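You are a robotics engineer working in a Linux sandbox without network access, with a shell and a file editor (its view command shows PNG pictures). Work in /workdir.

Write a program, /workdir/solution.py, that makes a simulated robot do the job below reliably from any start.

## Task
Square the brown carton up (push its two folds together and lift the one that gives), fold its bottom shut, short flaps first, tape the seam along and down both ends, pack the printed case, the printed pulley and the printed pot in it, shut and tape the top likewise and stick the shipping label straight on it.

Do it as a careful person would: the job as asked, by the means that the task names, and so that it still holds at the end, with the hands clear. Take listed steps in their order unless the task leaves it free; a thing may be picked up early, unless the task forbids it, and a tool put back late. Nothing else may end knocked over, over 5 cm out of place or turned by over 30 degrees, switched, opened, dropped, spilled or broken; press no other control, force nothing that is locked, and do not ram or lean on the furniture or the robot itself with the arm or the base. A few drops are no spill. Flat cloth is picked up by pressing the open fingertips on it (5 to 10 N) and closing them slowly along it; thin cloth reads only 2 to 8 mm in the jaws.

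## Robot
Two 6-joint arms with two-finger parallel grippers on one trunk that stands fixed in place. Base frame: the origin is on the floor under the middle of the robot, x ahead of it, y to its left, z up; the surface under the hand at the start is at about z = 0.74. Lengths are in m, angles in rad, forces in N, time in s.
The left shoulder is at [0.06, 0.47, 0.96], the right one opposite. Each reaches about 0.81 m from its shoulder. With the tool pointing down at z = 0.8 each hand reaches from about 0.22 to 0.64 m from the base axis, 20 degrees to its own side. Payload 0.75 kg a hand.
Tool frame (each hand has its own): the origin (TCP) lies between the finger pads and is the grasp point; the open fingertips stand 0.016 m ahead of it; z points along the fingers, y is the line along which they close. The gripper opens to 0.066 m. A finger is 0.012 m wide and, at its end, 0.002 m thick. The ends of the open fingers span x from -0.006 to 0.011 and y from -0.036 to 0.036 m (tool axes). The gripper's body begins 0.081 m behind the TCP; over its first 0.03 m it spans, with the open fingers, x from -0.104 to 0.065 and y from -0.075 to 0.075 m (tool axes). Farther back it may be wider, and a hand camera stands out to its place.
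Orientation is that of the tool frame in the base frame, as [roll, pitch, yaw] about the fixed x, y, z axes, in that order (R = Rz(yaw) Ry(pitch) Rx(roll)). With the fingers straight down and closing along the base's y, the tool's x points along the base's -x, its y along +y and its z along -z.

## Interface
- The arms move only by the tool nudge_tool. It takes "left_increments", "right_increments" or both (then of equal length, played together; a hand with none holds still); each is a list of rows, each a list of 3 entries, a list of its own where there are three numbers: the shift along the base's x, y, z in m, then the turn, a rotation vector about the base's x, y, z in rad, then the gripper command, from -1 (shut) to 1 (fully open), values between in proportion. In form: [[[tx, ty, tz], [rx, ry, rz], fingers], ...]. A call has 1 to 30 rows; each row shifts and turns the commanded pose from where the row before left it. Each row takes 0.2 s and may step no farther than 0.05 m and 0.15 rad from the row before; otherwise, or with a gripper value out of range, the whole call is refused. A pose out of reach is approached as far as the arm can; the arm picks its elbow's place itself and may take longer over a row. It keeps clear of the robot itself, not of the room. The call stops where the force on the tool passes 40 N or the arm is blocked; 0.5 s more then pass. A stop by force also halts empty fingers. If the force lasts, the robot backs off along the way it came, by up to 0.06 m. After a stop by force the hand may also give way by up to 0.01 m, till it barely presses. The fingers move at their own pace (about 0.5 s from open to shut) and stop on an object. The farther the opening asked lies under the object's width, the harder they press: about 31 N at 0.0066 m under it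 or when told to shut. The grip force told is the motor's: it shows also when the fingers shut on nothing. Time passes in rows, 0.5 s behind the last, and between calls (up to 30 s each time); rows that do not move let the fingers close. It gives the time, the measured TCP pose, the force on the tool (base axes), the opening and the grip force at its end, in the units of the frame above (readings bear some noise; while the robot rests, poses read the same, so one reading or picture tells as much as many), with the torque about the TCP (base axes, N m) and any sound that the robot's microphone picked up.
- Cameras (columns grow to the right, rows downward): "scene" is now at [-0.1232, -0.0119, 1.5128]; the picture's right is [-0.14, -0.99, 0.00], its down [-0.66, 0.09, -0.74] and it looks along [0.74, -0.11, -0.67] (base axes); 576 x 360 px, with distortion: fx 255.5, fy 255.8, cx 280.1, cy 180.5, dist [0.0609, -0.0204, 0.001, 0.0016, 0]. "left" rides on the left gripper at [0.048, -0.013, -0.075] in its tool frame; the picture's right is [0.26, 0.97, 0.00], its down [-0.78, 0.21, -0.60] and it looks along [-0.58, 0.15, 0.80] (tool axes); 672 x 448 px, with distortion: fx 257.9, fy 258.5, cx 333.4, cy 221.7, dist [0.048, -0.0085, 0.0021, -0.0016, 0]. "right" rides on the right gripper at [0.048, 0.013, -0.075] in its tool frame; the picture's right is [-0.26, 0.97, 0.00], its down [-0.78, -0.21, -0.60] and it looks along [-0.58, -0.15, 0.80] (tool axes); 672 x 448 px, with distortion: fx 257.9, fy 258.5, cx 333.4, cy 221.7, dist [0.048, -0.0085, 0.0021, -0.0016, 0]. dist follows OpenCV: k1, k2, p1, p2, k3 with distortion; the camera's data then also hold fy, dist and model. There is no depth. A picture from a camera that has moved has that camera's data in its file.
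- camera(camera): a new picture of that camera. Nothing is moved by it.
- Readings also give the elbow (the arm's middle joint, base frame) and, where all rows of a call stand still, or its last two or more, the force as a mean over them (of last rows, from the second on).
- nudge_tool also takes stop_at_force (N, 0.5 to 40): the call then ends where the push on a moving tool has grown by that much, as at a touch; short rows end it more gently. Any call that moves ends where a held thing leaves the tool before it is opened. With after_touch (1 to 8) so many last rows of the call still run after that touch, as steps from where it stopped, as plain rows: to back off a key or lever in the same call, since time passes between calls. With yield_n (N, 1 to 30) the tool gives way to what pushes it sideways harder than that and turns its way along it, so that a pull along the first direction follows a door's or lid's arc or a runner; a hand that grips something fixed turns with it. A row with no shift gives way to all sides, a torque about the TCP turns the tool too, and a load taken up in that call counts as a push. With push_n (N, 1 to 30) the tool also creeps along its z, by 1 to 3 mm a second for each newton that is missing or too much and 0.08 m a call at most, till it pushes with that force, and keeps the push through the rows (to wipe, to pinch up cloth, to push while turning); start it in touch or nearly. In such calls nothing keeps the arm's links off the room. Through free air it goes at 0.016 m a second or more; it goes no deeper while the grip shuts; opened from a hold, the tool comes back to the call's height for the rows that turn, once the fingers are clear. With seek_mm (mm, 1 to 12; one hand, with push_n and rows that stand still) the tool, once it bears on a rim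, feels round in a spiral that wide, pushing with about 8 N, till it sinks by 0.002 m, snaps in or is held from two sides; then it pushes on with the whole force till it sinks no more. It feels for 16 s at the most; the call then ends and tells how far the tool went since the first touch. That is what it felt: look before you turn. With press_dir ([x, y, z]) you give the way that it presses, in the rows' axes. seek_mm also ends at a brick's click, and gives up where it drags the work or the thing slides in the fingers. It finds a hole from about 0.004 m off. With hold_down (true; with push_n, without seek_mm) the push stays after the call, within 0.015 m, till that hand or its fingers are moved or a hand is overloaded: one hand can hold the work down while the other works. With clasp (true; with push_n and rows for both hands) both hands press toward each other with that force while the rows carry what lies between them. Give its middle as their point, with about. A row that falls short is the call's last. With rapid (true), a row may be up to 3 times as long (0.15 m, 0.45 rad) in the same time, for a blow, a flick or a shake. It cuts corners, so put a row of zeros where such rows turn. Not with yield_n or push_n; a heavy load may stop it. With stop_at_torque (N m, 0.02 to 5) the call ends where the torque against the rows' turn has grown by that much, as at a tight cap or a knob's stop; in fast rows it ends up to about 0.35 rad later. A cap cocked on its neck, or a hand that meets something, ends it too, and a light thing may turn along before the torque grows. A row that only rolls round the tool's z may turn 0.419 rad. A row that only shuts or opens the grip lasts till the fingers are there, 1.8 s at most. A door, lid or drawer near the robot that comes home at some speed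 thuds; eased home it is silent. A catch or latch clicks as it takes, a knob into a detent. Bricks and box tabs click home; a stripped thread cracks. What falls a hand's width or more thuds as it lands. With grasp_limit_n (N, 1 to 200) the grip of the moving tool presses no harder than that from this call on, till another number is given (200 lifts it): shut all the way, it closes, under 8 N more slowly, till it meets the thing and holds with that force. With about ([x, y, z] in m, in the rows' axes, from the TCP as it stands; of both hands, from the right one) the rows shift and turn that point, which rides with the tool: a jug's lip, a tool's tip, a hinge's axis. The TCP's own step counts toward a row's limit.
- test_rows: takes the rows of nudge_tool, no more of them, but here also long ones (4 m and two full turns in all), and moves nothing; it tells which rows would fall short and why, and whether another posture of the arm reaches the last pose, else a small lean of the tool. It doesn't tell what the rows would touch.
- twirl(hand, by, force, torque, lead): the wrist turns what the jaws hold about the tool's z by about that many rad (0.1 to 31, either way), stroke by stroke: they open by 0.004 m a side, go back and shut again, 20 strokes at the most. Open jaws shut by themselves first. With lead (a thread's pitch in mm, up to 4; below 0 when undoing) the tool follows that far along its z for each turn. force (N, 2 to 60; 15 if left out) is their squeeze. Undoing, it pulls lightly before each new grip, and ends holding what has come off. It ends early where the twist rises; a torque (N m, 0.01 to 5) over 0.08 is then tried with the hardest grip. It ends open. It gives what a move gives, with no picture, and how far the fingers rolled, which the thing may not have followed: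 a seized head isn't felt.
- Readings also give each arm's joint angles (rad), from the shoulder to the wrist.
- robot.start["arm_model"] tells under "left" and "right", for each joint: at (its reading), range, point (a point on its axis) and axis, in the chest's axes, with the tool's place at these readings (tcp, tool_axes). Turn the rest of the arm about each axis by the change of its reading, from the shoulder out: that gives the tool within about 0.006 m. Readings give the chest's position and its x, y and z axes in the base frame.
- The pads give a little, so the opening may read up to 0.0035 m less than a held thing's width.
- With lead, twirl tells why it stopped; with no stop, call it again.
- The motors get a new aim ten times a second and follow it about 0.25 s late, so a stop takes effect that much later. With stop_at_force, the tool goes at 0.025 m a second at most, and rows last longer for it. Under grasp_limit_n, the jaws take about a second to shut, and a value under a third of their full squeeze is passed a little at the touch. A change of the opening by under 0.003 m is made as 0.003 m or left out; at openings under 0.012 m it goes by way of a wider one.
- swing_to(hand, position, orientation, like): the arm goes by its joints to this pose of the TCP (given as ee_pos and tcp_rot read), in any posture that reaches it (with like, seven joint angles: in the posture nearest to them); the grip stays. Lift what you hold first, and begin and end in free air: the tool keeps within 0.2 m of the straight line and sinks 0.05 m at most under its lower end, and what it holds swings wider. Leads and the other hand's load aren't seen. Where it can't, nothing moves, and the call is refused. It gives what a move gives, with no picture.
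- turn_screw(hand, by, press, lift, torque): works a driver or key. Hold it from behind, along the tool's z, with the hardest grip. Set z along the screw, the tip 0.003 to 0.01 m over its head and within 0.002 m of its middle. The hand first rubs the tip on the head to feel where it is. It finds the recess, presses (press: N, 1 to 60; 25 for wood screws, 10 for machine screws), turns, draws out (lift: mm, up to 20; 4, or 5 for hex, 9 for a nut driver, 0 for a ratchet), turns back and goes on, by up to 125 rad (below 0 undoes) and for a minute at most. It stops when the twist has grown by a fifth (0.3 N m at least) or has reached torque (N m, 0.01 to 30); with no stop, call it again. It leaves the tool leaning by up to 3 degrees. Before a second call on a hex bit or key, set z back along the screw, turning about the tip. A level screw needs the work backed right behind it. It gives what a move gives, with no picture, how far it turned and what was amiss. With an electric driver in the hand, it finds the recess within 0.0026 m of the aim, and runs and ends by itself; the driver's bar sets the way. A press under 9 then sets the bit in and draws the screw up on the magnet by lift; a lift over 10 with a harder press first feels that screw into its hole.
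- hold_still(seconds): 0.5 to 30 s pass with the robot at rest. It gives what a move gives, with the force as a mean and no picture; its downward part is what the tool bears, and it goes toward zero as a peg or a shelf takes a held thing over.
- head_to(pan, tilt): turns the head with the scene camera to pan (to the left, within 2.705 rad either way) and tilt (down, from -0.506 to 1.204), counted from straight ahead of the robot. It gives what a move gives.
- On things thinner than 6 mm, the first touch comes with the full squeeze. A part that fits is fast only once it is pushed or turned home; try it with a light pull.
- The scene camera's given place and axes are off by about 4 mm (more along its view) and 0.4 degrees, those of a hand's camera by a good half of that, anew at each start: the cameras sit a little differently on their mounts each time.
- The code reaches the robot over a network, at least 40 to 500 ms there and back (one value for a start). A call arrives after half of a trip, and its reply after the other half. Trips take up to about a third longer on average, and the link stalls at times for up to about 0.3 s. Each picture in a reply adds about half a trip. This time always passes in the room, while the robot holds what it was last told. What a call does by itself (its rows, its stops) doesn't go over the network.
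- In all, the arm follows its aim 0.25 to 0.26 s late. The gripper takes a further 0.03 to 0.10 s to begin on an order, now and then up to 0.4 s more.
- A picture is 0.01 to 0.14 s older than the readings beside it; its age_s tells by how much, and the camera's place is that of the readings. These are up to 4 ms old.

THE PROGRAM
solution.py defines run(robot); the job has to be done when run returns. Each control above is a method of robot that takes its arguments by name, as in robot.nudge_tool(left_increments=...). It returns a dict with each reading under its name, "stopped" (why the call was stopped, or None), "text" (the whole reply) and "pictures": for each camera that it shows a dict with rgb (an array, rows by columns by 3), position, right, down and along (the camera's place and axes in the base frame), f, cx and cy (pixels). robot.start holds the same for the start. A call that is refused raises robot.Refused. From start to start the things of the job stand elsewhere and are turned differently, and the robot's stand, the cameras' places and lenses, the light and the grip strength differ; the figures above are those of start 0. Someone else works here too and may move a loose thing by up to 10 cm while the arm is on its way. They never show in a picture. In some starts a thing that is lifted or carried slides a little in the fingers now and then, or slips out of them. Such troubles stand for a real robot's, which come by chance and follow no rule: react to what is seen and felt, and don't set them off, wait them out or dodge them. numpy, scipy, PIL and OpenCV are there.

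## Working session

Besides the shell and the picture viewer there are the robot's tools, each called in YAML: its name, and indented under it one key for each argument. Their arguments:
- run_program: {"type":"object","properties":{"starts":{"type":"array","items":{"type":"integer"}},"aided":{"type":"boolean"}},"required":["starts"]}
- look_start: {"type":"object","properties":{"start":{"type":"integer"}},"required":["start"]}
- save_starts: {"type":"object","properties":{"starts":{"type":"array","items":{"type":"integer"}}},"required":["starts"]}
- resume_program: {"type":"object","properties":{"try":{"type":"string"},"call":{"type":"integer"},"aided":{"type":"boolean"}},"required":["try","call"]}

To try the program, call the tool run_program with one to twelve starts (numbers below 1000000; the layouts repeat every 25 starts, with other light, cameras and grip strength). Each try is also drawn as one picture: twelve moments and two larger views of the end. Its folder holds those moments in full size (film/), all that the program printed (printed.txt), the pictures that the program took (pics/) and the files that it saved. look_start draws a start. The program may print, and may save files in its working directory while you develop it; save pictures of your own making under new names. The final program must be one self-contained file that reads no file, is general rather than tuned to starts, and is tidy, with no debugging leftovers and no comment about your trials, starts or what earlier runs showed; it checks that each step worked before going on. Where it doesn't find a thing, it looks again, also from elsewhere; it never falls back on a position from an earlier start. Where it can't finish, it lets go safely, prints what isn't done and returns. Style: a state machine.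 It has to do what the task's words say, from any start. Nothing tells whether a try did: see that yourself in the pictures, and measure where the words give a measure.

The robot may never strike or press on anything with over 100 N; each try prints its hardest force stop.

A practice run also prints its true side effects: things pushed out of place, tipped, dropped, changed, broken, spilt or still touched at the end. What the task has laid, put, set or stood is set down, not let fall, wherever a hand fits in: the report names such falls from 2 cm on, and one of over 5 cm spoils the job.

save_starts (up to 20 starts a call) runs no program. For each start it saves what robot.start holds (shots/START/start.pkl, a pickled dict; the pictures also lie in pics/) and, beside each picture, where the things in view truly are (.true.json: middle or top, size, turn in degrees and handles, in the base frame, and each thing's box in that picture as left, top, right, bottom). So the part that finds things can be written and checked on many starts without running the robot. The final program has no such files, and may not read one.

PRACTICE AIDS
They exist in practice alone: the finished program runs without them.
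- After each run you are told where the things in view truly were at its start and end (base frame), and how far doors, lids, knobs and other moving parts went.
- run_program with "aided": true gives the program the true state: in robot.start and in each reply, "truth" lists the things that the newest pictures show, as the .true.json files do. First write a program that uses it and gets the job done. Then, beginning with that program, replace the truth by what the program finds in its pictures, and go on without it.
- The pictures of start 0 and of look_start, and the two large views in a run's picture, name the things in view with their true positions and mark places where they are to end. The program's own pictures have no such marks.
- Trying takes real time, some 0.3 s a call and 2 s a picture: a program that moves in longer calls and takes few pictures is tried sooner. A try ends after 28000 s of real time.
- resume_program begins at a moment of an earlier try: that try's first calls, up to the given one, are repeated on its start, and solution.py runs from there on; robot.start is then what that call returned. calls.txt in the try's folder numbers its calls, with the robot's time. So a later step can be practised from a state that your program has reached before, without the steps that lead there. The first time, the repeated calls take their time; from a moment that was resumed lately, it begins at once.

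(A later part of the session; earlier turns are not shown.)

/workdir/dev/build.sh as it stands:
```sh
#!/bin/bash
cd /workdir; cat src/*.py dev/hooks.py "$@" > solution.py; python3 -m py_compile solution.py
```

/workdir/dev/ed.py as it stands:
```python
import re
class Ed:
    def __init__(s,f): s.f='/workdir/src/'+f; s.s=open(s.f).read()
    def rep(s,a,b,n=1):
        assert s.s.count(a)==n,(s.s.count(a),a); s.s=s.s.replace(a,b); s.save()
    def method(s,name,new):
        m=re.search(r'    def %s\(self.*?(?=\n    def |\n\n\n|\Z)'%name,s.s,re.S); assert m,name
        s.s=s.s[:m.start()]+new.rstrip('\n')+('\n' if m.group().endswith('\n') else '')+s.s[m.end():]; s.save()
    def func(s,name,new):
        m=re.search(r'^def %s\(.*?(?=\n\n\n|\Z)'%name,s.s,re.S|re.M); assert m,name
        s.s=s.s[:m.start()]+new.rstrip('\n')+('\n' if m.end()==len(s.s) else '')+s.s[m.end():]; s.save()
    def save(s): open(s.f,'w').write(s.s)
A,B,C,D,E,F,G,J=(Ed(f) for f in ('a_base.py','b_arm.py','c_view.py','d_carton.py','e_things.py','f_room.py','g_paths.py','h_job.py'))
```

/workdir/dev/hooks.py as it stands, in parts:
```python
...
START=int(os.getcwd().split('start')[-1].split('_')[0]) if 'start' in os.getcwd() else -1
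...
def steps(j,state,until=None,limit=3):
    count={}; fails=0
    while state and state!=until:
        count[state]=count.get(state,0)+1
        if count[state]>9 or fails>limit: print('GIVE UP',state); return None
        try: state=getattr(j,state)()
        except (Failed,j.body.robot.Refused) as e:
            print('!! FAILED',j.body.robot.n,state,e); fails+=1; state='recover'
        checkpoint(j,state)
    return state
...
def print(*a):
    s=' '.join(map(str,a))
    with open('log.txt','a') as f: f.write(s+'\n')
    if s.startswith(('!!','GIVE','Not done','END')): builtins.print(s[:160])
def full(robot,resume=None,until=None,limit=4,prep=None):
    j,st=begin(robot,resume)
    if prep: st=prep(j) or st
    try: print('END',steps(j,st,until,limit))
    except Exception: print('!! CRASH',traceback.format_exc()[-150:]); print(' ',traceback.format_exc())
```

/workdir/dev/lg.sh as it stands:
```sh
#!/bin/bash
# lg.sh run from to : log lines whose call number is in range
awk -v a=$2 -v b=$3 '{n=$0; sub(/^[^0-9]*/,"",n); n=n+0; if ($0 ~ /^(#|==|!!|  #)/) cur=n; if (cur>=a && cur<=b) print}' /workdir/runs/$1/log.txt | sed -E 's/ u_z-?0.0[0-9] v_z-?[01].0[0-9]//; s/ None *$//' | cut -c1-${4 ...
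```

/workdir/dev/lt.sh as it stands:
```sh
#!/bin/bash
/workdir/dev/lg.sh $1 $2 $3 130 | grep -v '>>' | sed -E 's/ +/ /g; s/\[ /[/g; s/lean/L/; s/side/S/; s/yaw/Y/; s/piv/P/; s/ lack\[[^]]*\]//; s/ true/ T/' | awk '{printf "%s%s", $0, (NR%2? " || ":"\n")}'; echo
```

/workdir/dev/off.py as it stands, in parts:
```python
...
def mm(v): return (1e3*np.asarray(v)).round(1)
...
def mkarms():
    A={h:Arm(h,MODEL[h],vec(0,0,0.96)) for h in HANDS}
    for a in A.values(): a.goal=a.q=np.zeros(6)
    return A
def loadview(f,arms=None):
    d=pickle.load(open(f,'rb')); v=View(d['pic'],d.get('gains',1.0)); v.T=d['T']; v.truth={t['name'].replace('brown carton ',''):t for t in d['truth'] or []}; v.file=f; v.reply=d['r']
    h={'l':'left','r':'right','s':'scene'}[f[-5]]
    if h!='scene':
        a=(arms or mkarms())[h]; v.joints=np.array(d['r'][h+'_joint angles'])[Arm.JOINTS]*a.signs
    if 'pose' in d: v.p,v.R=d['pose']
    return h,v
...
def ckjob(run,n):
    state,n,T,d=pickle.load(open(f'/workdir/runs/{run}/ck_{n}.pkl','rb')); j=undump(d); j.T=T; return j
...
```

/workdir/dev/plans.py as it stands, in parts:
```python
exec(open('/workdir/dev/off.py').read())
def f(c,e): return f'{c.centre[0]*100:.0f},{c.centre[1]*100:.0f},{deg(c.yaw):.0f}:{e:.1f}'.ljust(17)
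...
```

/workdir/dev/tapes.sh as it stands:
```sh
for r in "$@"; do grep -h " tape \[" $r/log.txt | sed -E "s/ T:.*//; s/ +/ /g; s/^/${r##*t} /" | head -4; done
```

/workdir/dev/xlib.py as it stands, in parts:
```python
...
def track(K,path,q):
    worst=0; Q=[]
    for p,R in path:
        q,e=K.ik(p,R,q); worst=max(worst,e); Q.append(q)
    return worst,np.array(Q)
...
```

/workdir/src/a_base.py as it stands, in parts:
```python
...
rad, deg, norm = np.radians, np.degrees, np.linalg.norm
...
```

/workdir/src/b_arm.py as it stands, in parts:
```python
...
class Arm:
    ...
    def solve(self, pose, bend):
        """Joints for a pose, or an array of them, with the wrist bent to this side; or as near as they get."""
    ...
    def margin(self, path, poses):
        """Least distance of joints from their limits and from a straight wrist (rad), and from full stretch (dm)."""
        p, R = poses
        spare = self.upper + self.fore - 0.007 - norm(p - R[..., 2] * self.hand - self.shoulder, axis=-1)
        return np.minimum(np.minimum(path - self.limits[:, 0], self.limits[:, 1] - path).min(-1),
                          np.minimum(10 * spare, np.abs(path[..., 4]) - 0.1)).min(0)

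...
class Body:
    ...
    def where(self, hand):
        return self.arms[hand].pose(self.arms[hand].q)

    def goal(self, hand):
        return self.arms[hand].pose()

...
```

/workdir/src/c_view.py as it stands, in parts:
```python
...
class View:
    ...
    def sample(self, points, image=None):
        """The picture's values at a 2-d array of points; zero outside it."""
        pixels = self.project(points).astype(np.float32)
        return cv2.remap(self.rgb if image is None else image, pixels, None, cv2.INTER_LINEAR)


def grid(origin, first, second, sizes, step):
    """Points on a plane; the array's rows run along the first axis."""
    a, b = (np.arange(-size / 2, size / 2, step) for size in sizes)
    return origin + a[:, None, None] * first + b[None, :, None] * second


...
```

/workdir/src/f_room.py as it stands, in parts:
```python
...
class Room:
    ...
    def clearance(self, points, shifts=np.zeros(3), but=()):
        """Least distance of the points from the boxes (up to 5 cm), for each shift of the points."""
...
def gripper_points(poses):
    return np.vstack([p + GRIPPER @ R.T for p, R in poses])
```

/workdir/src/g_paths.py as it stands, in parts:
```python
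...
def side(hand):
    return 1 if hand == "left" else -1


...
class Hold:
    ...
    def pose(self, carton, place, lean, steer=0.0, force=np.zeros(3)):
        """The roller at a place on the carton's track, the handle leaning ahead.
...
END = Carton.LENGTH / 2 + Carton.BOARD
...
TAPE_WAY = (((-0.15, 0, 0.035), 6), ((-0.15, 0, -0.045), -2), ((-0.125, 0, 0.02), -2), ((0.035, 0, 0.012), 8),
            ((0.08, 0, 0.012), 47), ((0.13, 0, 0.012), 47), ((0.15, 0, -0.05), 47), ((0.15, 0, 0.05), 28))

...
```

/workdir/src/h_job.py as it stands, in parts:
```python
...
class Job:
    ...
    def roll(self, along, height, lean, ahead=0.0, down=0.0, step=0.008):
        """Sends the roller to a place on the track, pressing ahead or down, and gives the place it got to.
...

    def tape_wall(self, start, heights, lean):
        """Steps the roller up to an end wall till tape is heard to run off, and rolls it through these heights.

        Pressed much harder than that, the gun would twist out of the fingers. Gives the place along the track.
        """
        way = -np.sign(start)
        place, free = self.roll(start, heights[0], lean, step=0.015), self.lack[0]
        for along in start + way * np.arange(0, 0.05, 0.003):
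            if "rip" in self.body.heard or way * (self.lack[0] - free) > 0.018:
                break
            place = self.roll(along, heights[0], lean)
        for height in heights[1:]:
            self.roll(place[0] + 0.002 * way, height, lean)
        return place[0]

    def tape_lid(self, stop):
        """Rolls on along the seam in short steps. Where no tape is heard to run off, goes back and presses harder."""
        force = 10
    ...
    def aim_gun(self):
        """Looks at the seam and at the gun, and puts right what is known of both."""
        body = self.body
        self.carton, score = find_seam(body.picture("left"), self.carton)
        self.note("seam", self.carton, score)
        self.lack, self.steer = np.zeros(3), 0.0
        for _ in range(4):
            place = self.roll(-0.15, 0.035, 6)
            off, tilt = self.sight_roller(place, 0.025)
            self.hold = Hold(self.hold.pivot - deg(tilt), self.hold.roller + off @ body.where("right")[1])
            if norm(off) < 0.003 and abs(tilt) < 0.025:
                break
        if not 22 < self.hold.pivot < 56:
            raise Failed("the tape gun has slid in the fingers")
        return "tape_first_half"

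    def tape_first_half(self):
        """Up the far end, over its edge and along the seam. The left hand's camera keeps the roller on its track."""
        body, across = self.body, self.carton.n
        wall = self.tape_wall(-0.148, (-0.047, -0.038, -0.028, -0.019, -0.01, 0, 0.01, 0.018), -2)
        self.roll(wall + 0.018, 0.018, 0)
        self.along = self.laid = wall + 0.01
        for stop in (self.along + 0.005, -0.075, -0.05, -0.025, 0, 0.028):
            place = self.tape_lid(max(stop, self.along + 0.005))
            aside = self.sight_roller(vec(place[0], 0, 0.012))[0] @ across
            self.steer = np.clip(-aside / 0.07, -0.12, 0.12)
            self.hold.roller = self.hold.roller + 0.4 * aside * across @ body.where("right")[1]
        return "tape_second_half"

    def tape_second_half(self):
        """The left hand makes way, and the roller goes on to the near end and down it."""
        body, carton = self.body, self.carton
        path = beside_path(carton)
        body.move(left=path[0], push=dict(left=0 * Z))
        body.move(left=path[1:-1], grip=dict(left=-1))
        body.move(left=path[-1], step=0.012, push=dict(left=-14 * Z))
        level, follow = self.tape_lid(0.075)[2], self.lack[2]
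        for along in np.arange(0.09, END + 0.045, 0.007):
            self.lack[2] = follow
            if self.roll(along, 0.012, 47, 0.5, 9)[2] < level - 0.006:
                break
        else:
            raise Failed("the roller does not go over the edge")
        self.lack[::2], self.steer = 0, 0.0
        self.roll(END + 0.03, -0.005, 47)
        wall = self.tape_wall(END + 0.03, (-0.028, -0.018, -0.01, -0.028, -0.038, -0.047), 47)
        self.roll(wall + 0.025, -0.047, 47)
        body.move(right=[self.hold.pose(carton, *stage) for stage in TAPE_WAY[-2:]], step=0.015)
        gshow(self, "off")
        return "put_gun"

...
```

```bash
cd /workdir; dev/lt.sh 112_start13 140 236 | sed -E 's/ st-?[0-9]+//g; s/ S-?[0-9]+ Y-?[0-9]+//g'
```

```text
#140 see C[367 -62]y-27s88 0.42 T:[367 -66 867] y-28 s88 B100/?/91/91 || == #140 t=295 take_gun
#143 gun [5 -5 0] -5.01 [0.423, -0.456, 0.769] -5 || #147 gun [-2 -1 0] -5.08 [0.423, -0.456, 0.769] -5
#149 gun width 0.0229 12.4 || == #159 t=333 aim_gun
#160 seam C[370 -56]y-26s88 0.386 T:[368 -66 866] y-28 s88 B100/99/91/91 || #161 [-150 35] at[-149 2 43] T[-148 -4 36] L8 P31
#162 sight [0 -8 -1] 3.78 0.645 || #163 [-150 35] at[-149 1 33] T[-149 4 28] L7 P31
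#164 sight [0 0 0] 0.541 0.632 || == #164 t=338 tape_first_half
#165 [-148 -47] at[-150 2 -42] T[-148 3 -48] L-0 P31 || #166 [-148 -47] at[-149 2 -45] T[-146 3 -51] L-1 P31
#167 [-145 -47] at[-143 0 -52] T[-138 5 -58] L-1 P31 || #168 [-142 -47] at[-142 -1 -51] T[-138 3 -57] L-1 P31
#169 [-139 -47] at[-138 -1 -48] T[-133 -4 -55] L-2 P30 || #170 [-136 -47] at[-136 0 -47] T[-132 5 -53] L-1 P31
#171 [-133 -47] at[-134 1 -46] T[-129 5 -52] L-1 P31 || #172 [-130 -47] at[-133 -1 -47] T[-130 2 -53] L-1 P31
#173 [-127 -47] at[-132 -1 -47] T[-130 3 -52] L0 P31 || #174 [-124 -47] at[-130 0 -46] T[-130 1 -53] L1 P31
#175 [-121 -47] at[-127 -1 -47] T[-129 3 -53] L2 P31 || #176 [-118 -47] at[-121 -1 -48] T[-131 2 -55] L5 P31
#177 [-115 -47] at[-118 0 -46] T[-127 3 -54] L5 P31 || #178 [-112 -47] at[-114 0 -46] T[-130 3 -55] L7 P31
#179 [-109 -47] at[-109 0 -47] T[-131 3 -55] L8 P31 || #180 [-106 -47] at[-107 0 -47] T[-131 -1 -56] L9 P30
#181 [-103 -47] at[-104 -1 -47] T[-130 2 -56] L9 P31 || #182 [-100 -47] at[-101 0 -47] T[-130 -1 -56] L10 P30
#183 [-99 -38] at[-100 -3 -41] T[-128 -2 -49] L11 P30 rip || #184 [-99 -28] at[-98 0 -29] T[-131 -4 -38] L12 P29
#185 [-99 -19] at[-98 0 -20] T[-128 -3 -28] L11 P29 || #186 [-99 -10] at[-98 1 -10] T[-130 -3 -18] L11 P29
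#187 [-99 0] at[-97 1 -1] T[-130 -3 -10] L12 P29 || #188 [-99 10] at[-91 2 15] T[-122 -4 5] L10 P29
#189 [-99 18] at[-87 0 23] T[-81 4 14] L-2 P32 || #190 [-83 18] at[-78 2 19] T[-75 6 10] L1 P32
#191 [-81 12] at[-73 -2 19] T[-72 6 10] L5 P33 snap rip || #192 sight [0 2 0] -2.7 0.643
#193 [-71 12] at[-69 -5 19] T[-70 0 10] L6 P33 || #194 sight [0 -4 0] -1.08 0.656
#195 [-61 12] at[-66 -3 18] T[-66 -3 10] L6 P31 || #196 [-51 12] at[-53 -1 19] T[-54 0 10] L7 P31 rip
#197 [-41 12] at[-41 -1 18] T[-43 -2 10] L7 P31 || #198 sight [0 -2 0] 0 0.596
#199 [-31 12] at[-32 -1 18] T[-33 0 10] L7 P31 rip || #200 [-21 12] at[-20 -1 18] T[-21 1 10] L7 P31
#201 sight [0 -2 0] 0 0.607 || #202 [-11 12] at[-12 0 18] T[-12 1 9] L8 P31 rip
#203 [-1 12] at[1 0 17] T[0 1 9] L8 P31 rip || #204 [9 12] at[10 1 17] T[11 2 10] L8 P31
#205 sight [0 1 0] -0.541 0.633 || #206 [19 12] at[19 1 17] T[19 0 10] L8 P31 rip
#207 [29 12] at[29 -1 17] T[28 -2 9] L9 P31 || #208 sight [0 -4 0] 0.541 0.706
== #208 t=389 tape_second_half || #212 [39 12] at[42 -2 17] T[43 -3 10] L9 P31 rip
#213 [49 12] at[45 1 17] T[52 -4 10] L19 P31 || #214 [59 12] at[61 2 14] T[62 -4 11] L33 P30 rip
#215 [69 12] at[71 -1 12] T[69 -4 12] L47 P31 || #216 [79 12] at[80 1 9] T[74 -7 12] L49 P30 rip
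#217 [90 12] at[88 -1 6] T[83 -8 11] L49 P30 || #218 [97 12] at[98 1 6] T[90 -6 11] L50 P30
#219 [104 12] at[105 0 7] T[96 -9 12] L50 P30 rip || #220 [111 12] at[113 0 6] T[105 -9 11] L49 P30
#221 [118 12] at[132 -4 -11] T[169 -7 -36] L31 P31 || #222 [144 -5] at[142 6 0] T[149 3 -9] L44 P31
#223 [144 -28] at[145 4 -24] T[153 1 -32] L44 P31 || #224 [144 -28] at[143 2 -29] T[149 -1 -37] L45 P31
#225 [140 -28] at[140 0 -31] T[148 -4 -38] L45 P31 || #226 [138 -28] at[137 2 -28] T[144 -3 -36] L45 P30
#227 [134 -28] at[134 0 -29] T[141 -2 -38] L45 P31 || #228 [132 -28] at[131 0 -29] T[137 -3 -36] L45 P31
#229 [128 -28] at[129 1 -27] T[135 -2 -36] L45 P31 || #230 [126 -28] at[125 0 -27] T[132 -3 -35] L45 P31
#231 [123 -28] at[122 -1 -29] T[130 -2 -38] L45 P31 || #232 [120 -28] at[120 0 -29] T[128 -4 -38] L44 P31
#233 [117 -28] at[117 0 -28] T[125 -2 -37] L44 P31 || #234 [114 -28] at[117 0 -28] T[125 -1 -38] L43 P31
#235 [111 -28] at[116 1 -29] T[124 -2 -39] L43 P30 || #236 [108 -28] at[111 1 -26] T[124 -3 -39] L42 P30 snap
```

```bash
cd /workdir; cat > dev/walls.py <<'E'
import sys,re
for run in sys.argv[1:]:
    L=[re.sub(r'\[ +','[',re.sub(' +',' ',l)) for l in open(run+'/log.txt')]; k=0; o=None; out=[]
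    for l in L:
        if l.startswith('==') and 'tape_first' in l: o=[]; out.append(o)
        if l.startswith('==') and ('put_gun' in l or 'recover' in l): o=None
        m=re.match(r'#(\d+) \[(-?\d+) (-?\d+)\] at\[(-?\d+) (-?\d+) (-?\d+)\] lack\[(-?\d+) (-?\d+) (-?\d+)\].*true\[(-?\d+) (-?\d+) (-?\d+)\] lean(\S+) side(\S+) yaw(\S+) piv(\S+)(.*)',l)
        if m and o is not None: o.append([int(x) for x in m.groups()[:-1]]+[m[17].split()])
    for o in out[:2]:
        for name,sel in (('A',lambda r:-134<r[9]<-95),('B',lambda r:100<r[9]<131)):
            print(run[-2:],name,f'P{o[0][15]}',' '.join(f"{r[9]},{r[11]}L{r[12]}({r[3]-r[9]:+d})"+''.join('*' if w=='rip' else '!' for w in r[16]) for r in o if sel(r)))
E
python3 dev/walls.py runs/112_start{10,11,12,14,16}
```

```text
10 A P37 -131,-49L-1(+3) -129,-49L-1(+2) -129,-48L0(+1) -130,-49L2(+4) -130,-50L3(+6) -129,-50L5(+11)* -130,-41L5(+12)* -131,-32L6(+14) -129,-26L5(+12) -130,-14L6(+13)* -128,-2L5(+11) -120,9L4(+11)* -101,19L0(+3) -96,12L2(+3) -97,10L7(+6) -96,10L7(+6)
10 B P37 101,12L47(-2) 114,9L46(-6) 129,-23L49(+3) 125,-22L50(+3) 124,-25L49(+2) 123,-25L49(+3) 124,-27L48(+2) 123,-29L47(-1) 122,-31L45(-5) 122,-34L44(-9)* 123,-26L42(-13) 123,-20L42(-14) 122,-31L43(-12)*! 123,-44L43(-14) 122,-56L43(-12)
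11 A P32 -133,-52L-1(+2) -130,-52L-1(+2) -129,-53L-1(+2) -129,-52L0(+2) -129,-52L1(+4) -129,-53L2(+6) -130,-54L5(+11)* -129,-46L4(+11) -131,-36L5(+14)* -130,-27L5(+13) -129,-18L4(+11)* -130,-7L5(+13) -118,8L3(+11)* -105,16L-1(+4) -100,10L1(+3) -100,10L6(+8) -97,10L7(+7)
11 B P32 108,12L47(+7) 130,-32L48(+7) 126,-29L49(+8) 125,-27L48(+6) 124,-26L48(+7) 124,-28L48(+7) 124,-31L47(+5) 123,-34L44(+0) 124,-37L43(-4) 123,-37L42(-6)! 123,-37L41(-9) 124,-41L39(-14) 124,-41L38(-15) 126,-40L37(-18) 124,-26L37(-22)* 126,-37L37(-23)! 127,-52L38(-24) 127,-62L38(-23)
12 A P32 -130,-53L0(-7) -130,-52L0(-4) -129,-52L0(-5) -130,-52L2(-4) -128,-52L2(-3) -129,-52L4(-1)* -130,-46L4(+1) -129,-36L4(+0)* -129,-26L4(+0) -129,-16L4(+0)* -129,-8L4(+0) -118,9L2(-1)* -112,15L1(+0) -106,12L3(+1) -105,9L7(+3) -105,10L8(+2) -97,10L9(+3)
12 B P32 101,11L45(-9) 107,11L45(-8) 129,-22L51(+5) 125,-21L51(+6) 124,-22L51(+6) 124,-24L50(+5) 124,-25L49(+4) 123,-28L48(+3) 124,-32L46(-3)* 123,-23L45(-4) 122,-16L45(-4) 123,-27L44(-7)* 123,-39L45(-6) 123,-51L45(-7)
14 A P35 -132,-53L-1(+0) -133,-54L0(+4) -129,-54L-1(+0) -129,-53L0(+1) -129,-53L1(+3) -128,-54L2(+4) -129,-55L3(+10) -128,-56L5(+12) -129,-56L6(+17) -128,-57L7(+20) -129,-57L9(+24) -129,-57L10(+28) -130,-51L10(+31) -129,-40L10(+31) -128,-28L10(+31) -130,-19L10(+32) -130,-8L10(+33) -126,1L9(+31) -119,9L8(+26)
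14 B P35 102,12L49(+9) 129,-40L47(+3) 125,-40L47(+4) 124,-43L46(+2) 124,-44L46(+3) 125,-44L44(-4) 123,-47L43(-5) 122,-47L43(-6)! 123,-49L41(-11) 123,-51L41(-11) 124,-51L40(-14) 127,-61L37(-23) 130,-61L35(-29) 128,-60L35(-28)
14 A P36 -133,-55L-1(-2) -130,-54L-1(-2) -130,-51L-1(-2) -128,-53L0(-2) -129,-54L1(-1) -129,-54L2(+2) -129,-54L4(+7) -129,-55L5(+11) -129,-55L7(+15) -129,-56L8(+18) -128,-56L8(+20) -129,-57L10(+26) -129,-56L10(+27) -129,-49L11(+30)* -130,-37L11(+32) -129,-28L11(+31) -129,-20L11(+31)* -129,-8L10(+31) -127,1L10(+31) -119,9L8(+25)
14 B P36 104,12L49(+9) 129,-39L46(-3) 125,-41L46(-3) 123,-40L46(-3) 124,-42L45(-3) 123,-43L44(-6) 124,-46L42(-12)! 125,-46L41(-16) 125,-48L40(-17) 125,-51L40(-19) 125,-50L39(-21) 128,-56L36(-29) 130,-55L34(-33) 130,-45L34(-34) 130,-51L34(-36) 130,-61L35(-35)
16 A P32 -132,-52L-1(+5) -129,-51L-1(+3) -128,-51L-1(+3) -129,-51L1(+4) -129,-51L2(+8) -129,-51L3(+8)* -129,-43L4(+10) -127,-35L3(+9)* -129,-25L4(+10) -131,-17L4(+13) -128,-3L3(+11) -117,9L1(+9) -116,17L0(+5) -105,9L1(+6) -105,10L6(+9)* -105,9L7(+10)
16 B P32 107,11L47(+6) 126,-29L49(+10) 125,-29L49(+9) 124,-27L49(+10) 124,-28L49(+10) 124,-29L47(+6) 123,-33L46(+2) 124,-36L44(-2) 123,-39L43(-4)! 124,-39L41(-7) 126,-40L40(-12) 124,-39L40(-13) 127,-40L38(-16) 125,-27L37(-20)* 123,-29L39(-19)! 127,-51L40(-14)*!*!*! 125,-59L40(-13) 130,-57L42(-12)
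16 A P36 -131,-52L-1(+3) -129,-51L-1(+3) -130,-51L0(+4) -130,-51L1(+6) -129,-51L2(+7) -129,-52L3(+10)* -129,-45L4(+11) -130,-34L4(+12)* -128,-24L4(+11) -129,-15L4(+12)* -130,-5L5(+14) -115,9L2(+9)* -113,16L0(+7) -103,10L2(+7) -103,10L7(+10) -100,10L7(+9)
16 B P36 107,11L47(+3) 126,-26L50(+11) 124,-23L50(+10) 123,-26L49(+12) 124,-26L49(+10) 124,-31L47(+5) 123,-31L45(+4) 123,-36L43(-2) 124,-37L42(-5)! 124,-37L42(-7) 124,-37L41(-10) 125,-37L40(-12) 126,-37L39(-14) 126,-30L38(-16) 124,-30L38(-20)*! 122,-30L42(-12)*!*! 125,-66L40(-13)
```

```bash
cd /workdir; export OMP_NUM_THREADS=1; cat > dev/wallpics.py <<'E'
exec(open('/workdir/dev/off.py').read())
import re
from PIL import Image
ims=[]
for run in sys.argv[1:]:
    k=0
    for l in open(run+'/log.txt'):
        m=re.match(r'#(\d+) tape \[',l)
        if m and k<2:
            k+=1; n=int(m[1]); j=ckjob(run.split('/')[-1],n); K=j.carton; h,v=loadview(f'{run}/{n:03d}_s.pkl')
            f=sorted(g for g in glob.glob(f'{run}/*_r.pkl') if int(g.split('/')[-1][:-6])<n)
            h,w=loadview(max(f,key=lambda g:int(g.split('/')[-1][:-6])))
            a=w.sample(grid(K.lid+END*K.u-0.035*Z,-Z,K.n,(0.1,0.1),0.001)); b=v.sample(grid(K.lid-END*K.u-0.035*Z,-Z,K.n,(0.1,0.1),0.001))
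            im=np.vstack([a,b]).copy()
            for y in (15,33,52,70): im[y,:8]=im[y+100,:8]=255
            cv2.putText(im,run[-2:],(70,12),0,0.4,(255,255,255)); ims.append(im)
Image.fromarray(np.hstack(ims)).save('/tmp/m.png')
E
python3 dev/wallpics.py runs/112_start{10,11,12,13,14} runs/107_start{0,3}
```

```text
(no output)
```

View /tmp/m.png

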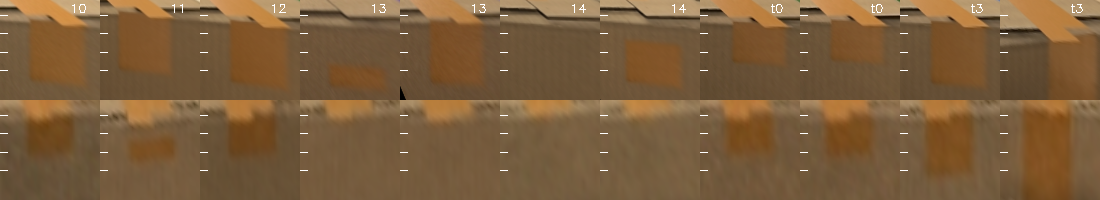

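```bash
cd /workdir; export OMP_NUM_THREADS=1; dev/lt.sh 107_start3 175 188 | sed -E 's/ st-?[0-9]+//g'; cat > /tmp/a.py <<'E'
exec(open('/workdir/dev/off.py').read())
import re
arm=mkarms()['right']
for run in ('112_start10','112_start11','112_start13','112_start16','107_start3','108_start4'):
    for l in open(f'/workdir/runs/{run}/log.txt'):
        if l.startswith('==') and 'tape_second' in l:
            j=ckjob(run,int(l.split()[1][1:])); K=j.carton; print(run,mm(K.lid),round(deg(K.yaw)),round(j.hold.pivot))
            for lean in (47,55,62):
                p,R=j.hold.pose(K,(0.135,0,-0.045),lean); q=arm.solve((p,R),np.sign(j.body.arms['right'].goal[4]))
                print('  ',lean,q,'m%.2f'%arm.margin(q[None],(p[None],R[None])),'wrist',mm(p-R[:,2]*arm.hand).round(),'clear%.3f'%j.room.clearance(gripper_points([(p,R)])))
            if run<'108' : continue
            break
print(arm.limits.T)
E
python3 /tmp/a.py
```

```text
#175 [104 12] at[104 0 30] T[102 -1 11] L44 S0 Y3 P38 || #176 [111 12] at[110 0 30] T[108 -1 11] L45 S0 Y3 P38
#177 [118 12] at[129 -3 15] T[127 -4 -5] L42 S-0 Y1 P38 || #178 [134 -24] at[141 5 -21] T[122 3 -28] L49 S-1 Y-1 P38
#179 [130 -24] at[139 4 -29] T[123 2 -40] L47 S-1 Y-1 P38 || #180 [126 -24] at[125 1 -24] T[123 -1 -46] L43 S-3 Y-5 P37 rip snap
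#181 [126 -22] at[127 -1 -22] T[126 -1 -42] L43 S-4 Y-7 P36 || #182 [126 -14] at[127 -1 -15] T[126 -2 -36] L43 S-4 Y-8 P36
#183 [126 -30] at[127 0 -21] T[123 -2 -40] L45 S-4 Y-8 P36 || #184 [126 -44] at[128 0 -40] T[124 -3 -60] L45 S-4 Y-8 P35
#185 [144 -44] at[149 0 -46] T[158 -2 -74] L40 S-3 Y-7 P36 || #187 off goal[144 0 92] read[144 4 93] T[161 4 65] L25 S-1 Y-7 P37 C[-1 -4]y-0
== #187 t=311 put_gun || 
112_start10 [400. -70. 920.] -27 38
   47 [ 1.66  0.34  1.59 -1.29  1.02  0.77] m0.88 wrist [  20.  -34. 1118.] clear0.050
   55 [ 1.72  0.44  1.55 -1.38  1.12  0.77] m0.78 wrist [  -8.  -20. 1085.] clear0.050
   62 [ 1.76  0.53  1.52 -1.45  1.2   0.77] m0.69 wrist [ -29.   -9. 1052.] clear0.050
112_start11 [389.9 -53.2 920. ] -26 33
   47 [ 1.68  0.32  1.66 -1.41  0.94  0.88] m0.84 wrist [  14.  -46. 1106.] clear0.050
   55 [ 1.74  0.42  1.62 -1.49  1.04  0.87] m0.80 wrist [ -13.  -32. 1075.] clear0.050
   62 [ 1.78  0.5   1.59 -1.55  1.13  0.85] m0.72 wrist [ -33.  -22. 1044.] clear0.050
112_start13 [370.2 -55.8 920. ] -26 31
   47 [ 1.74  0.29  1.71 -1.44  0.97  0.94] m0.87 wrist [  -9.  -60. 1105.] clear0.050
   55 [ 1.79  0.39  1.67 -1.51  1.08  0.91] m0.83 wrist [ -36.  -47. 1074.] clear0.050
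   62 [ 1.83  0.48  1.63 -1.56  1.16  0.88] m0.74 wrist [ -57.  -37. 1044.] clear0.050
112_start16 [372.5 -62.9 920. ] -31 33
   47 [ 1.71  0.39  1.56 -1.36  1.05  0.86] m0.83 wrist [  -2.  -26. 1106.] clear0.050
   55 [ 1.76  0.49  1.5  -1.42  1.15  0.82] m0.73 wrist [ -28.  -11. 1075.] clear0.050
   62 [ 1.8   0.58  1.45 -1.48  1.22  0.79] m0.64 wrist [ -48.    1. 1044.] clear0.050
107_start3 [378.8 -59.4 920. ] -28 40
   47 [ 1.68  0.41  1.51 -1.25  1.07  0.76] m0.82 wrist [  10.  -18. 1110.] clear0.050
   55 [ 1.74  0.5   1.47 -1.34  1.17  0.75] m0.72 wrist [ -18.   -3. 1078.] clear0.050
   62 [ 1.77  0.59  1.42 -1.41  1.25  0.73] m0.63 wrist [ -38.    8. 1047.] clear0.050
107_start3 [436.6 -72.6 848. ] -25 38
   47 [ 1.55  0.39  1.83 -1.58  0.85  1.12] m0.75 wrist [  67.  -61. 1032.] clear0.050
   55 [ 1.62  0.49  1.78 -1.63  0.98  1.1 ] m0.73 wrist [  40.  -48. 1001.] clear0.050
   62 [ 1.67  0.59  1.74 -1.67  1.08  1.08] m0.64 wrist [ 19. -38. 971.] clear0.032
108_start4 [389.7 -84.4 920. ] -31 33
   47 [ 1.67  0.34  1.62 -1.37  1.02  0.86] m0.89 wrist [  15.  -40. 1110.] clear0.050
   55 [ 1.73  0.44  1.58 -1.44  1.12  0.84] m0.79 wrist [ -11.  -24. 1078.] clear0.050
   62 [ 1.77  0.53  1.53 -1.5   1.2   0.82] m0.69 wrist [ -31.  -12. 1048.] clear0.050
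[[-3.05 -1.82  0.03 -3.05 -1.83 -3.05]
 [ 3.05  1.22  3.11  3.05  2.2   3.05]]
```

```bash
cd /workdir; export OMP_NUM_THREADS=1; python3 - <<'E'
exec(open('/workdir/dev/ed.py').read())
J.method('tape_wall','''    def tape_wall(self, start, heights, lean):
        """Steps the roller up to an end wall till tape is heard to run off, and rolls it through these heights.

        Pressed much harder than that, the gun would twist out of the fingers. Gives the place along the track.
        """
        way = -np.sign(start)
        self.roll(start, heights[0], lean, step=0.015)
        for along in start + way * np.arange(0, 0.046, 0.003):
            wall = self.roll(along, heights[0], lean)[0]
            if "rip" in self.body.heard:
                break
        else:
            wall = start + way * 0.03
        for height in heights[1:]:
            self.roll(wall + 0.0015 * way, height, lean)
        return wall
''')
J.rep("(-0.047, -0.038, -0.028, -0.019, -0.01, 0, 0.01, 0.018), -2)","(-0.036, -0.043, -0.03, -0.02, -0.01, 0, 0.01, 0.02), -2)")
J.rep('''        self.roll(wall + 0.018, 0.018, 0)
        self.along = self.laid = wall + 0.01
''','''        self.roll(-0.104, 0.02, 0)
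        self.along = self.laid = -0.112
''')
J.rep("        wall = self.tape_wall(-0.148","        self.tape_wall(-0.148")
J.rep('''        for stop in (self.along + 0.005, -0.075, -0.05, -0.025, 0, 0.028):
            place = self.tape_lid(max(stop, self.along + 0.005))
''','''        for stop in (-0.105, -0.085, -0.055, -0.025, 0.005, 0.025):
            place = self.tape_lid(stop)
''')
J.rep('''body.where("right")[1]
        return "tape_second_half"''','''body.where("right")[1]
        self.hold.roller = self.hold.roller - (place[2] - 0.01) * Z @ body.where("right")[1]
        self.lack[2] -= place[2] - 0.01
        return "tape_second_half"''')
J.rep('''        self.roll(END + 0.03, -0.005, 47)
        wall = self.tape_wall(END + 0.03, (-0.028, -0.018, -0.01, -0.028, -0.038, -0.047), 47)
        self.roll(wall + 0.025, -0.047, 47)
''','''        wall = self.tape_wall(END + 0.032, (-0.014, -0.002, -0.012, -0.022, -0.032, -0.042), 56)
        self.roll(wall + 0.025, -0.042, 56)
''')
G.rep("((0.15, 0, -0.05), 47)","((0.15, 0, -0.045), 56)")
E
sed -i 's/if count\[state\]>9 or fails>limit/if count[state]>(3 if state=="take_gun" and j.taped==0 else 6 if state=="take_gun" else 9) or fails>limit/' dev/hooks.py
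cat > /tmp/y.py <<'E'
CK={13:164,14:None,16:None,11:None}
def run(robot):
    import re
    n=[int(l.split()[1][1:]) for l in open(f'/workdir/runs/112_start{START}/log.txt') if l.startswith('==') and 'tape_first' in l][0]
    full(robot,(f'112_start{START}',n),until='turn_over',limit=0,prep=lambda j:setattr(Job,'fold_long',lambda j:None))
E
dev/build.sh /tmp/y.py; for s in 13 14 16; do grep "tape_first" runs/112_start$s/log.txt | head -1; done
```

```text
== #164 t=338 tape_first_half
== #132 t=230 tape_first_half
== #154 t=280 tape_first_half
```

resume_program:
  try: "runs/112_start13"
  call: 164
  aided: true

```text
start 13: the program ran to its end; ended at 489 s after 101 calls; force stops 1, the hardest at 40 N; side effects: none; picture: runs/113_start13/film.png
truly, at the start (base frame, m): brown carton middle [0.439, -0.042, 0.742], turned -91.0 degrees; printed case middle [0.345, 0.264, 0.763], turned -98.0 degrees; brown carton inside top [0.394, -0.041, 0.818], turned -91.0 degrees; printed pulley middle [0.437, 0.24, 0.764], turned -104.0 degrees; printed pot middle [0.529, 0.216, 0.769], turned -105.0 degrees; shipping label middle [0.614, -0.248, 0.815], turned -102.0 degrees; brown carton front bottom flap middle [0.35, -0.04, 0.742], turned to 0.0 degrees (shut 90.0, open 0.0); brown carton left bottom flap middle [0.355, -0.005, 0.748], turned to 0.0 degrees (shut 90.0, open 0.0); brown carton back bottom flap middle [0.347, -0.19, 0.751], turned to 0.0 degrees (shut 90.0, open 0.0); brown carton left wall middle [0.44, -0.007, 0.748], turned to 2.0 degrees (shut 90.0, open 0.0); brown carton back wall middle [0.436, -0.191, 0.751], turned to 178.0 degrees (shut 90.0, open 0.0); parts board middle [0.437, 0.24, 0.744], turned -105.0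 degrees; brown carton left top flap middle [0.525, -0.008, 0.748], turned to 0.0 degrees (shut 90.0, open 0.0); brown carton front top flap middle [0.528, -0.044, 0.742], turned to 0.0 degrees (shut 90.0, open 0.0); brown carton back top flap middle [0.524, -0.193, 0.751], turned to 0.0 degrees (shut 90.0, open 0.0)
truly, at the end (base frame, m): brown carton middle [0.332, -0.131, 0.866], turned -28.0 degrees; printed case middle [0.345, 0.264, 0.763], turned -98.0 degrees; brown carton inside top [0.367, -0.063, 0.911], turned -28.0 degrees; printed pulley middle [0.437, 0.24, 0.764], turned -104.0 degrees; printed pot middle [0.529, 0.217, 0.769], turned -104.0 degrees; shipping label middle [0.614, -0.248, 0.815], turned -102.0 degrees; red tape gun middle [0.432, -0.464, 0.769], turned -11.0 degrees; brown carton front bottom flap middle [0.349, -0.097, 0.917], turned to 90.4 degrees (shut 90.0, open 0.0)
truly, parts that move: brown carton front bottom flap turns from 90 (shut) to 0 (open) degrees: 0 at the start, -3.9 to 91 on the way, 90.4 at the end; brown carton left bottom flap turns from 90 (shut) to 0 (open) degrees: 0 at the start, 0 to 172 on the way, 96 at the end; brown carton back bottom flap turns from 90 (shut) to 0 (open) degrees: 0 at the start, -4.1 to 90.9 on the way, 90.6 at the end; brown carton left wall turns from 90 (shut) to 0 (open) degrees: 2 at the start, 2 to 135 on the way, 88.4 at the end; brown carton back wall turns from 90 (shut) to 0 (open) degrees: 178 at the start, 45 to 178 on the way, 91.6 at the end; brown carton left top flap turns from 90 (shut) to 0 (open) degrees: 0 at the start, -0.4 to 0 on the way, 0 at the end; brown carton front top flap turns from 90 (shut) to 0 (open) degrees: 0 at the start, -0.8 to 3.2 on the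 way, 0.9 at the end; brown carton back top flap turns from 90 (shut) to 0 (open) degrees: 0 at the start, -0.4 to 3.7 on the way, 1.3 at the end
END None
```

resume_program:
  try: "runs/112_start16"
  call: 154
  aided: true

```text
start 16: the program ran to its end; ended at 407 s after 94 calls; force stops 1, the hardest at 42 N; side effects: none; picture: runs/114_start16/film.png
truly, at the start (base frame, m): brown carton middle [0.377, -0.08, 0.742], turned -107.0 degrees; printed case middle [0.445, 0.197, 0.763], turned 55.0 degrees; brown carton inside top [0.334, -0.066, 0.818], turned -107.0 degrees; printed pulley middle [0.373, 0.259, 0.764], turned 49.0 degrees; printed pot middle [0.302, 0.322, 0.769], turned 49.0 degrees; shipping label middle [0.559, -0.331, 0.815], turned -90.0 degrees; brown carton left wall middle [0.387, -0.046, 0.748], turned to 2.0 degrees (shut 90.0, open 0.0); brown carton front top flap middle [0.462, -0.106, 0.742], turned to 0.0 degrees (shut 90.0, open 0.0); brown carton left top flap middle [0.468, -0.071, 0.748], turned to 0.0 degrees (shut 90.0, open 0.0); brown carton back wall middle [0.332, -0.223, 0.751], turned to 178.0 degrees (shut 90.0, open 0.0); brown carton back top flap middle [0.417, -0.249, 0.751], turned to 0.0 degrees (shut 90.0, open 0.0); brown carton front bottom flap middle [0.292, -0.053, 0.742], turned to 0.0 degrees (shut 90.0, open 0.0); brown carton left bottom flap middle [0.306, -0.021, 0.748], turned to 0.0 degrees (shut 90.0, open 0.0); brown carton back bottom flap middle [0.247, -0.196, 0.751], turned to 0.0 degrees (shut 90.0, open 0.0); label feeder middle [0.585, -0.331, 0.777], turned -90.0 degrees; parts board middle [0.373, 0.259, 0.744], turned 49.0 degrees
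truly, at the end (base frame, m): brown carton middle [0.331, -0.129, 0.866], turned -31.0 degrees; printed case middle [0.445, 0.197, 0.763], turned 55.0 degrees; brown carton inside top [0.37, -0.063, 0.911], turned -31.0 degrees; printed pulley middle [0.373, 0.259, 0.764], turned 49.0 degrees; printed pot middle [0.302, 0.322, 0.769], turned 49.0 degrees; shipping label middle [0.559, -0.331, 0.815], turned -90.0 degrees; red tape gun middle [0.445, -0.52, 0.769], turned 14.0 degrees; brown carton front bottom flap middle [0.35, -0.096, 0.917], turned to 90.4 degrees (shut 90.0, open 0.0); brown carton right bottom flap middle [0.437, -0.101, 0.91], turned to 94.9 degrees (shut 90.0, open 0.0)
truly, parts that move: brown carton left wall turns from 90 (shut) to 0 (open) degrees: 2 at the start, 2 to 135 on the way, 87.4 at the end; brown carton front top flap turns from 90 (shut) to 0 (open) degrees: 0 at the start, -0.8 to 4.5 on the way, 0.6 at the end; brown carton left top flap turns from 90 (shut) to 0 (open) degrees: 0 at the start, 0 to 0 on the way, 0 at the end; brown carton back wall turns from 90 (shut) to 0 (open) degrees: 178 at the start, 45 to 178 on the way, 92.6 at the end; brown carton back top flap turns from 90 (shut) to 0 (open) degrees: 0 at the start, -0.8 to 3.6 on the way, 1.7 at the end; brown carton front bottom flap turns from 90 (shut) to 0 (open) degrees: 0 at the start, -2.5 to 90.6 on the way, 90.4 at the end; brown carton left bottom flap turns from 90 (shut) to 0 (open) degrees: 0 at the start, 0 to 172 on the way, 95.2 at the end; brown carton back bottom flap turns from 90 (shut) to 0 (open) degrees: 0 at the start, -6.4 to 90.5 on the way, 90.4 at the end
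END None
```

```bash
cd /workdir; python3 dev/walls.py runs/11[34]_*; dev/tapes.sh runs/11[34]_*; grep -h ">>" runs/11[34]_*/log.txt | cut -c1-220 | head
```

```text
13 #265 tape [-1 0 27 25 27 26 25 26 25 25 25 24 24 24 1 0] 
16 #248 tape [18 16 26 26 26 26 26 25 25 25 25 24 24 25 30 3] 
  #250>> heard: snap
  #232>> heard: snap
```

```bash
cd /workdir; sed -i "s/k=0; o=None; out=\[\]/k=0; o=[]; out=[o]/; s/for o in out\[:2\]:/for o in [o for o in out if o][:2]:/" dev/walls.py; python3 dev/walls.py runs/11[34]_*;  dev/lt.sh 113_start13 164 183 | sed -E 's/ st-?[0-9]+//g'; dev/lt.sh 113_start13 218 252 | sed -E 's/ st-?[0-9]+//g'
```

```text
13 A P31 -129,-42L-1(-4) -129,-42L-1(-4) -128,-41L0(-3) -129,-42L1(+0) -129,-43L2(+2) -130,-44L4(+8) -129,-44L5(+11) -128,-44L6(+14) -130,-44L8(+19) -128,-44L8(+21) -130,-45L10(+26) -129,-48L8(+25) -129,-39L6(+19) -128,-30L5(+14) -129,-20L5(+15) -128,-11L4(+11) -127,0L4(+11) -112,9L-1(-1) -100,9L1(-1) -98,10L6(+1)*
13 B P31 128,-16L55(-10) 126,-16L55(-10) 126,-16L54(-10) 124,-18L53(-11) 124,-21L52(-16) 124,-23L50(-18) 124,-27L49(-23) 129,-11L49(-23)
16 A P32 -131,-40L-1(+5) -128,-40L-1(+3) -129,-41L-1(+4) -129,-41L0(+4) -129,-40L2(+7) -129,-41L3(+9)* -128,-43L3(+8) -128,-40L4(+10)* -130,-28L4(+12) -129,-15L4(+11) -129,-5L4(+12) -121,6L2(+10) -114,17L0(+7) -104,14L1(+5) -105,10L6(+9)* -104,10L7(+7)
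16 B P32 102,11L48(+2) 109,11L48(+3) 130,-10L58(+5) 129,-9L58(+4) 125,-8L59(+5) 125,-9L58(+5) 124,-10L58(+5) 125,-12L56(+3) 124,-19L53(-2)* 124,-7L53(-3) 123,-11L52(-4) 123,-24L52(-4) 125,-37L52(-6) 123,-46L53(-5)
#165 [-148 -36] at[-151 2 -30] T[-149 2 -36] L-0 S-1 Y3 P31 || #166 [-148 -36] at[-148 0 -37] T[-144 4 -42] L-1 S-1 Y-0 P31
#167 [-145 -36] at[-141 1 -40] T[-136 7 -45] L-2 S-1 Y-2 P31 || #168 [-142 -36] at[-141 1 -38] T[-138 5 -43] L-1 S-1 Y-0 P31
#169 [-139 -36] at[-140 0 -38] T[-137 5 -43] L-1 S-1 Y-0 P31 || #170 [-136 -36] at[-137 0 -35] T[-134 7 -42] L-1 S-1 Y-4 P31
#171 [-133 -36] at[-133 0 -36] T[-129 -5 -42] L-1 S-0 Y7 P30 || #172 [-130 -36] at[-133 -1 -36] T[-129 2 -42] L-1 S-1 Y1 P31
#173 [-127 -36] at[-131 -1 -35] T[-128 4 -41] L-0 S-1 Y-2 P31 || #174 [-124 -36] at[-129 -2 -36] T[-129 3 -42] L1 S-1 Y-1 P31
#175 [-121 -36] at[-127 -2 -37] T[-129 2 -43] L2 S-1 Y2 P31 || #176 [-118 -36] at[-122 0 -36] T[-130 4 -44] L4 S-1 Y0 P31
#177 [-115 -36] at[-118 0 -36] T[-129 3 -44] L5 S-1 Y2 P31 || #178 [-112 -36] at[-114 0 -35] T[-128 4 -44] L6 S-1 Y-0 P31
#179 [-109 -36] at[-111 0 -36] T[-130 4 -44] L8 S-1 Y2 P31 || #180 [-106 -36] at[-107 0 -36] T[-128 0 -44] L8 S-0 Y3 P30
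#181 [-103 -36] at[-104 0 -36] T[-130 -1 -45] L10 S-0 Y6 P31 || #182 [-116 -43] at[-104 2 -39] T[-129 3 -48] L8 S-1 Y2 P31
#183 [-116 -30] at[-110 1 -29] T[-129 5 -39] L6 S-2 Y3 P32 || 
#218 [90 12] at[91 0 0] T[85 -5 12] L50 S1 Y4 P33 || #219 [97 12] at[98 0 0] T[94 -6 11] L50 S1 Y3 P32 rip
#220 [104 12] at[104 0 0] T[100 -6 11] L50 S1 Y3 P32 || #221 [111 12] at[120 -1 -5] T[131 -14 -6] L43 S2 Y2 P31
#222 [146 -14] at[145 6 -7] T[154 -3 -7] L54 S-3 Y1 P31 || #223 [146 -14] at[144 4 -11] T[154 -6 -12] L55 S-3 Y0 P32
#224 [143 -14] at[142 0 -17] T[152 -8 -17] L55 S-3 Y1 P32 || #225 [140 -14] at[140 1 -15] T[149 -8 -16] L55 S-3 Y0 P32
#226 [136 -14] at[136 0 -15] T[143 -9 -13] L56 S-3 Y0 P32 || #227 [134 -14] at[133 1 -13] T[143 -9 -15] L55 S-3 Y0 P31
#228 [130 -14] at[130 0 -14] T[137 -9 -13] L56 S-3 Y0 P32 || #229 [128 -14] at[127 0 -13] T[137 -9 -14] L55 S-3 Y-0 P31
#230 [125 -14] at[124 0 -14] T[133 -9 -14] L55 S-3 Y0 P32 || #231 [122 -14] at[123 0 -14] T[131 -10 -14] L55 S-3 Y0 P31
#232 [119 -14] at[118 0 -14] T[128 -8 -16] L55 S-3 Y1 P32 || #233 [116 -14] at[116 0 -14] T[126 -9 -16] L55 S-3 Y0 P31
#234 [113 -14] at[116 1 -15] T[126 -9 -16] L54 S-3 Y1 P31 || #235 [110 -14] at[113 1 -16] T[124 -9 -18] L53 S-3 Y0 P31
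#236 [107 -14] at[108 0 -15] T[124 -11 -21] L52 S-3 Y-0 P31 || #237 [104 -14] at[106 1 -14] T[124 -11 -23] L50 S-4 Y-1 P30
#238 [101 -14] at[101 0 -14] T[124 -12 -27] L49 S-4 Y-2 P30 || #239 [114 -2] at[106 0 3] T[129 -12 -11] L49 S-4 Y-2 P30
#240 [114 -12] at[111 -1 -8] T[132 -13 -21] L50 S-4 Y-2 P30 || #241 [114 -22] at[112 0 -20] T[134 -13 -33] L50 S-4 Y-2 P30
#242 [114 -32] at[115 -1 -32] T[138 -13 -46] L49 S-4 Y-3 P30 || #243 [114 -42] at[115 0 -42] T[135 -12 -54] L50 S-4 Y-2 P30
#244 [140 -42] at[140 0 -43] T[161 -12 -56] L50 S-4 Y-2 P30 || #246 off goal[144 0 52] read[141 2 56] T[175 -14 49] L21 S-1 Y-1 P30 C[-2 -8]y-1
== #246 t=445 put_gun || 
```

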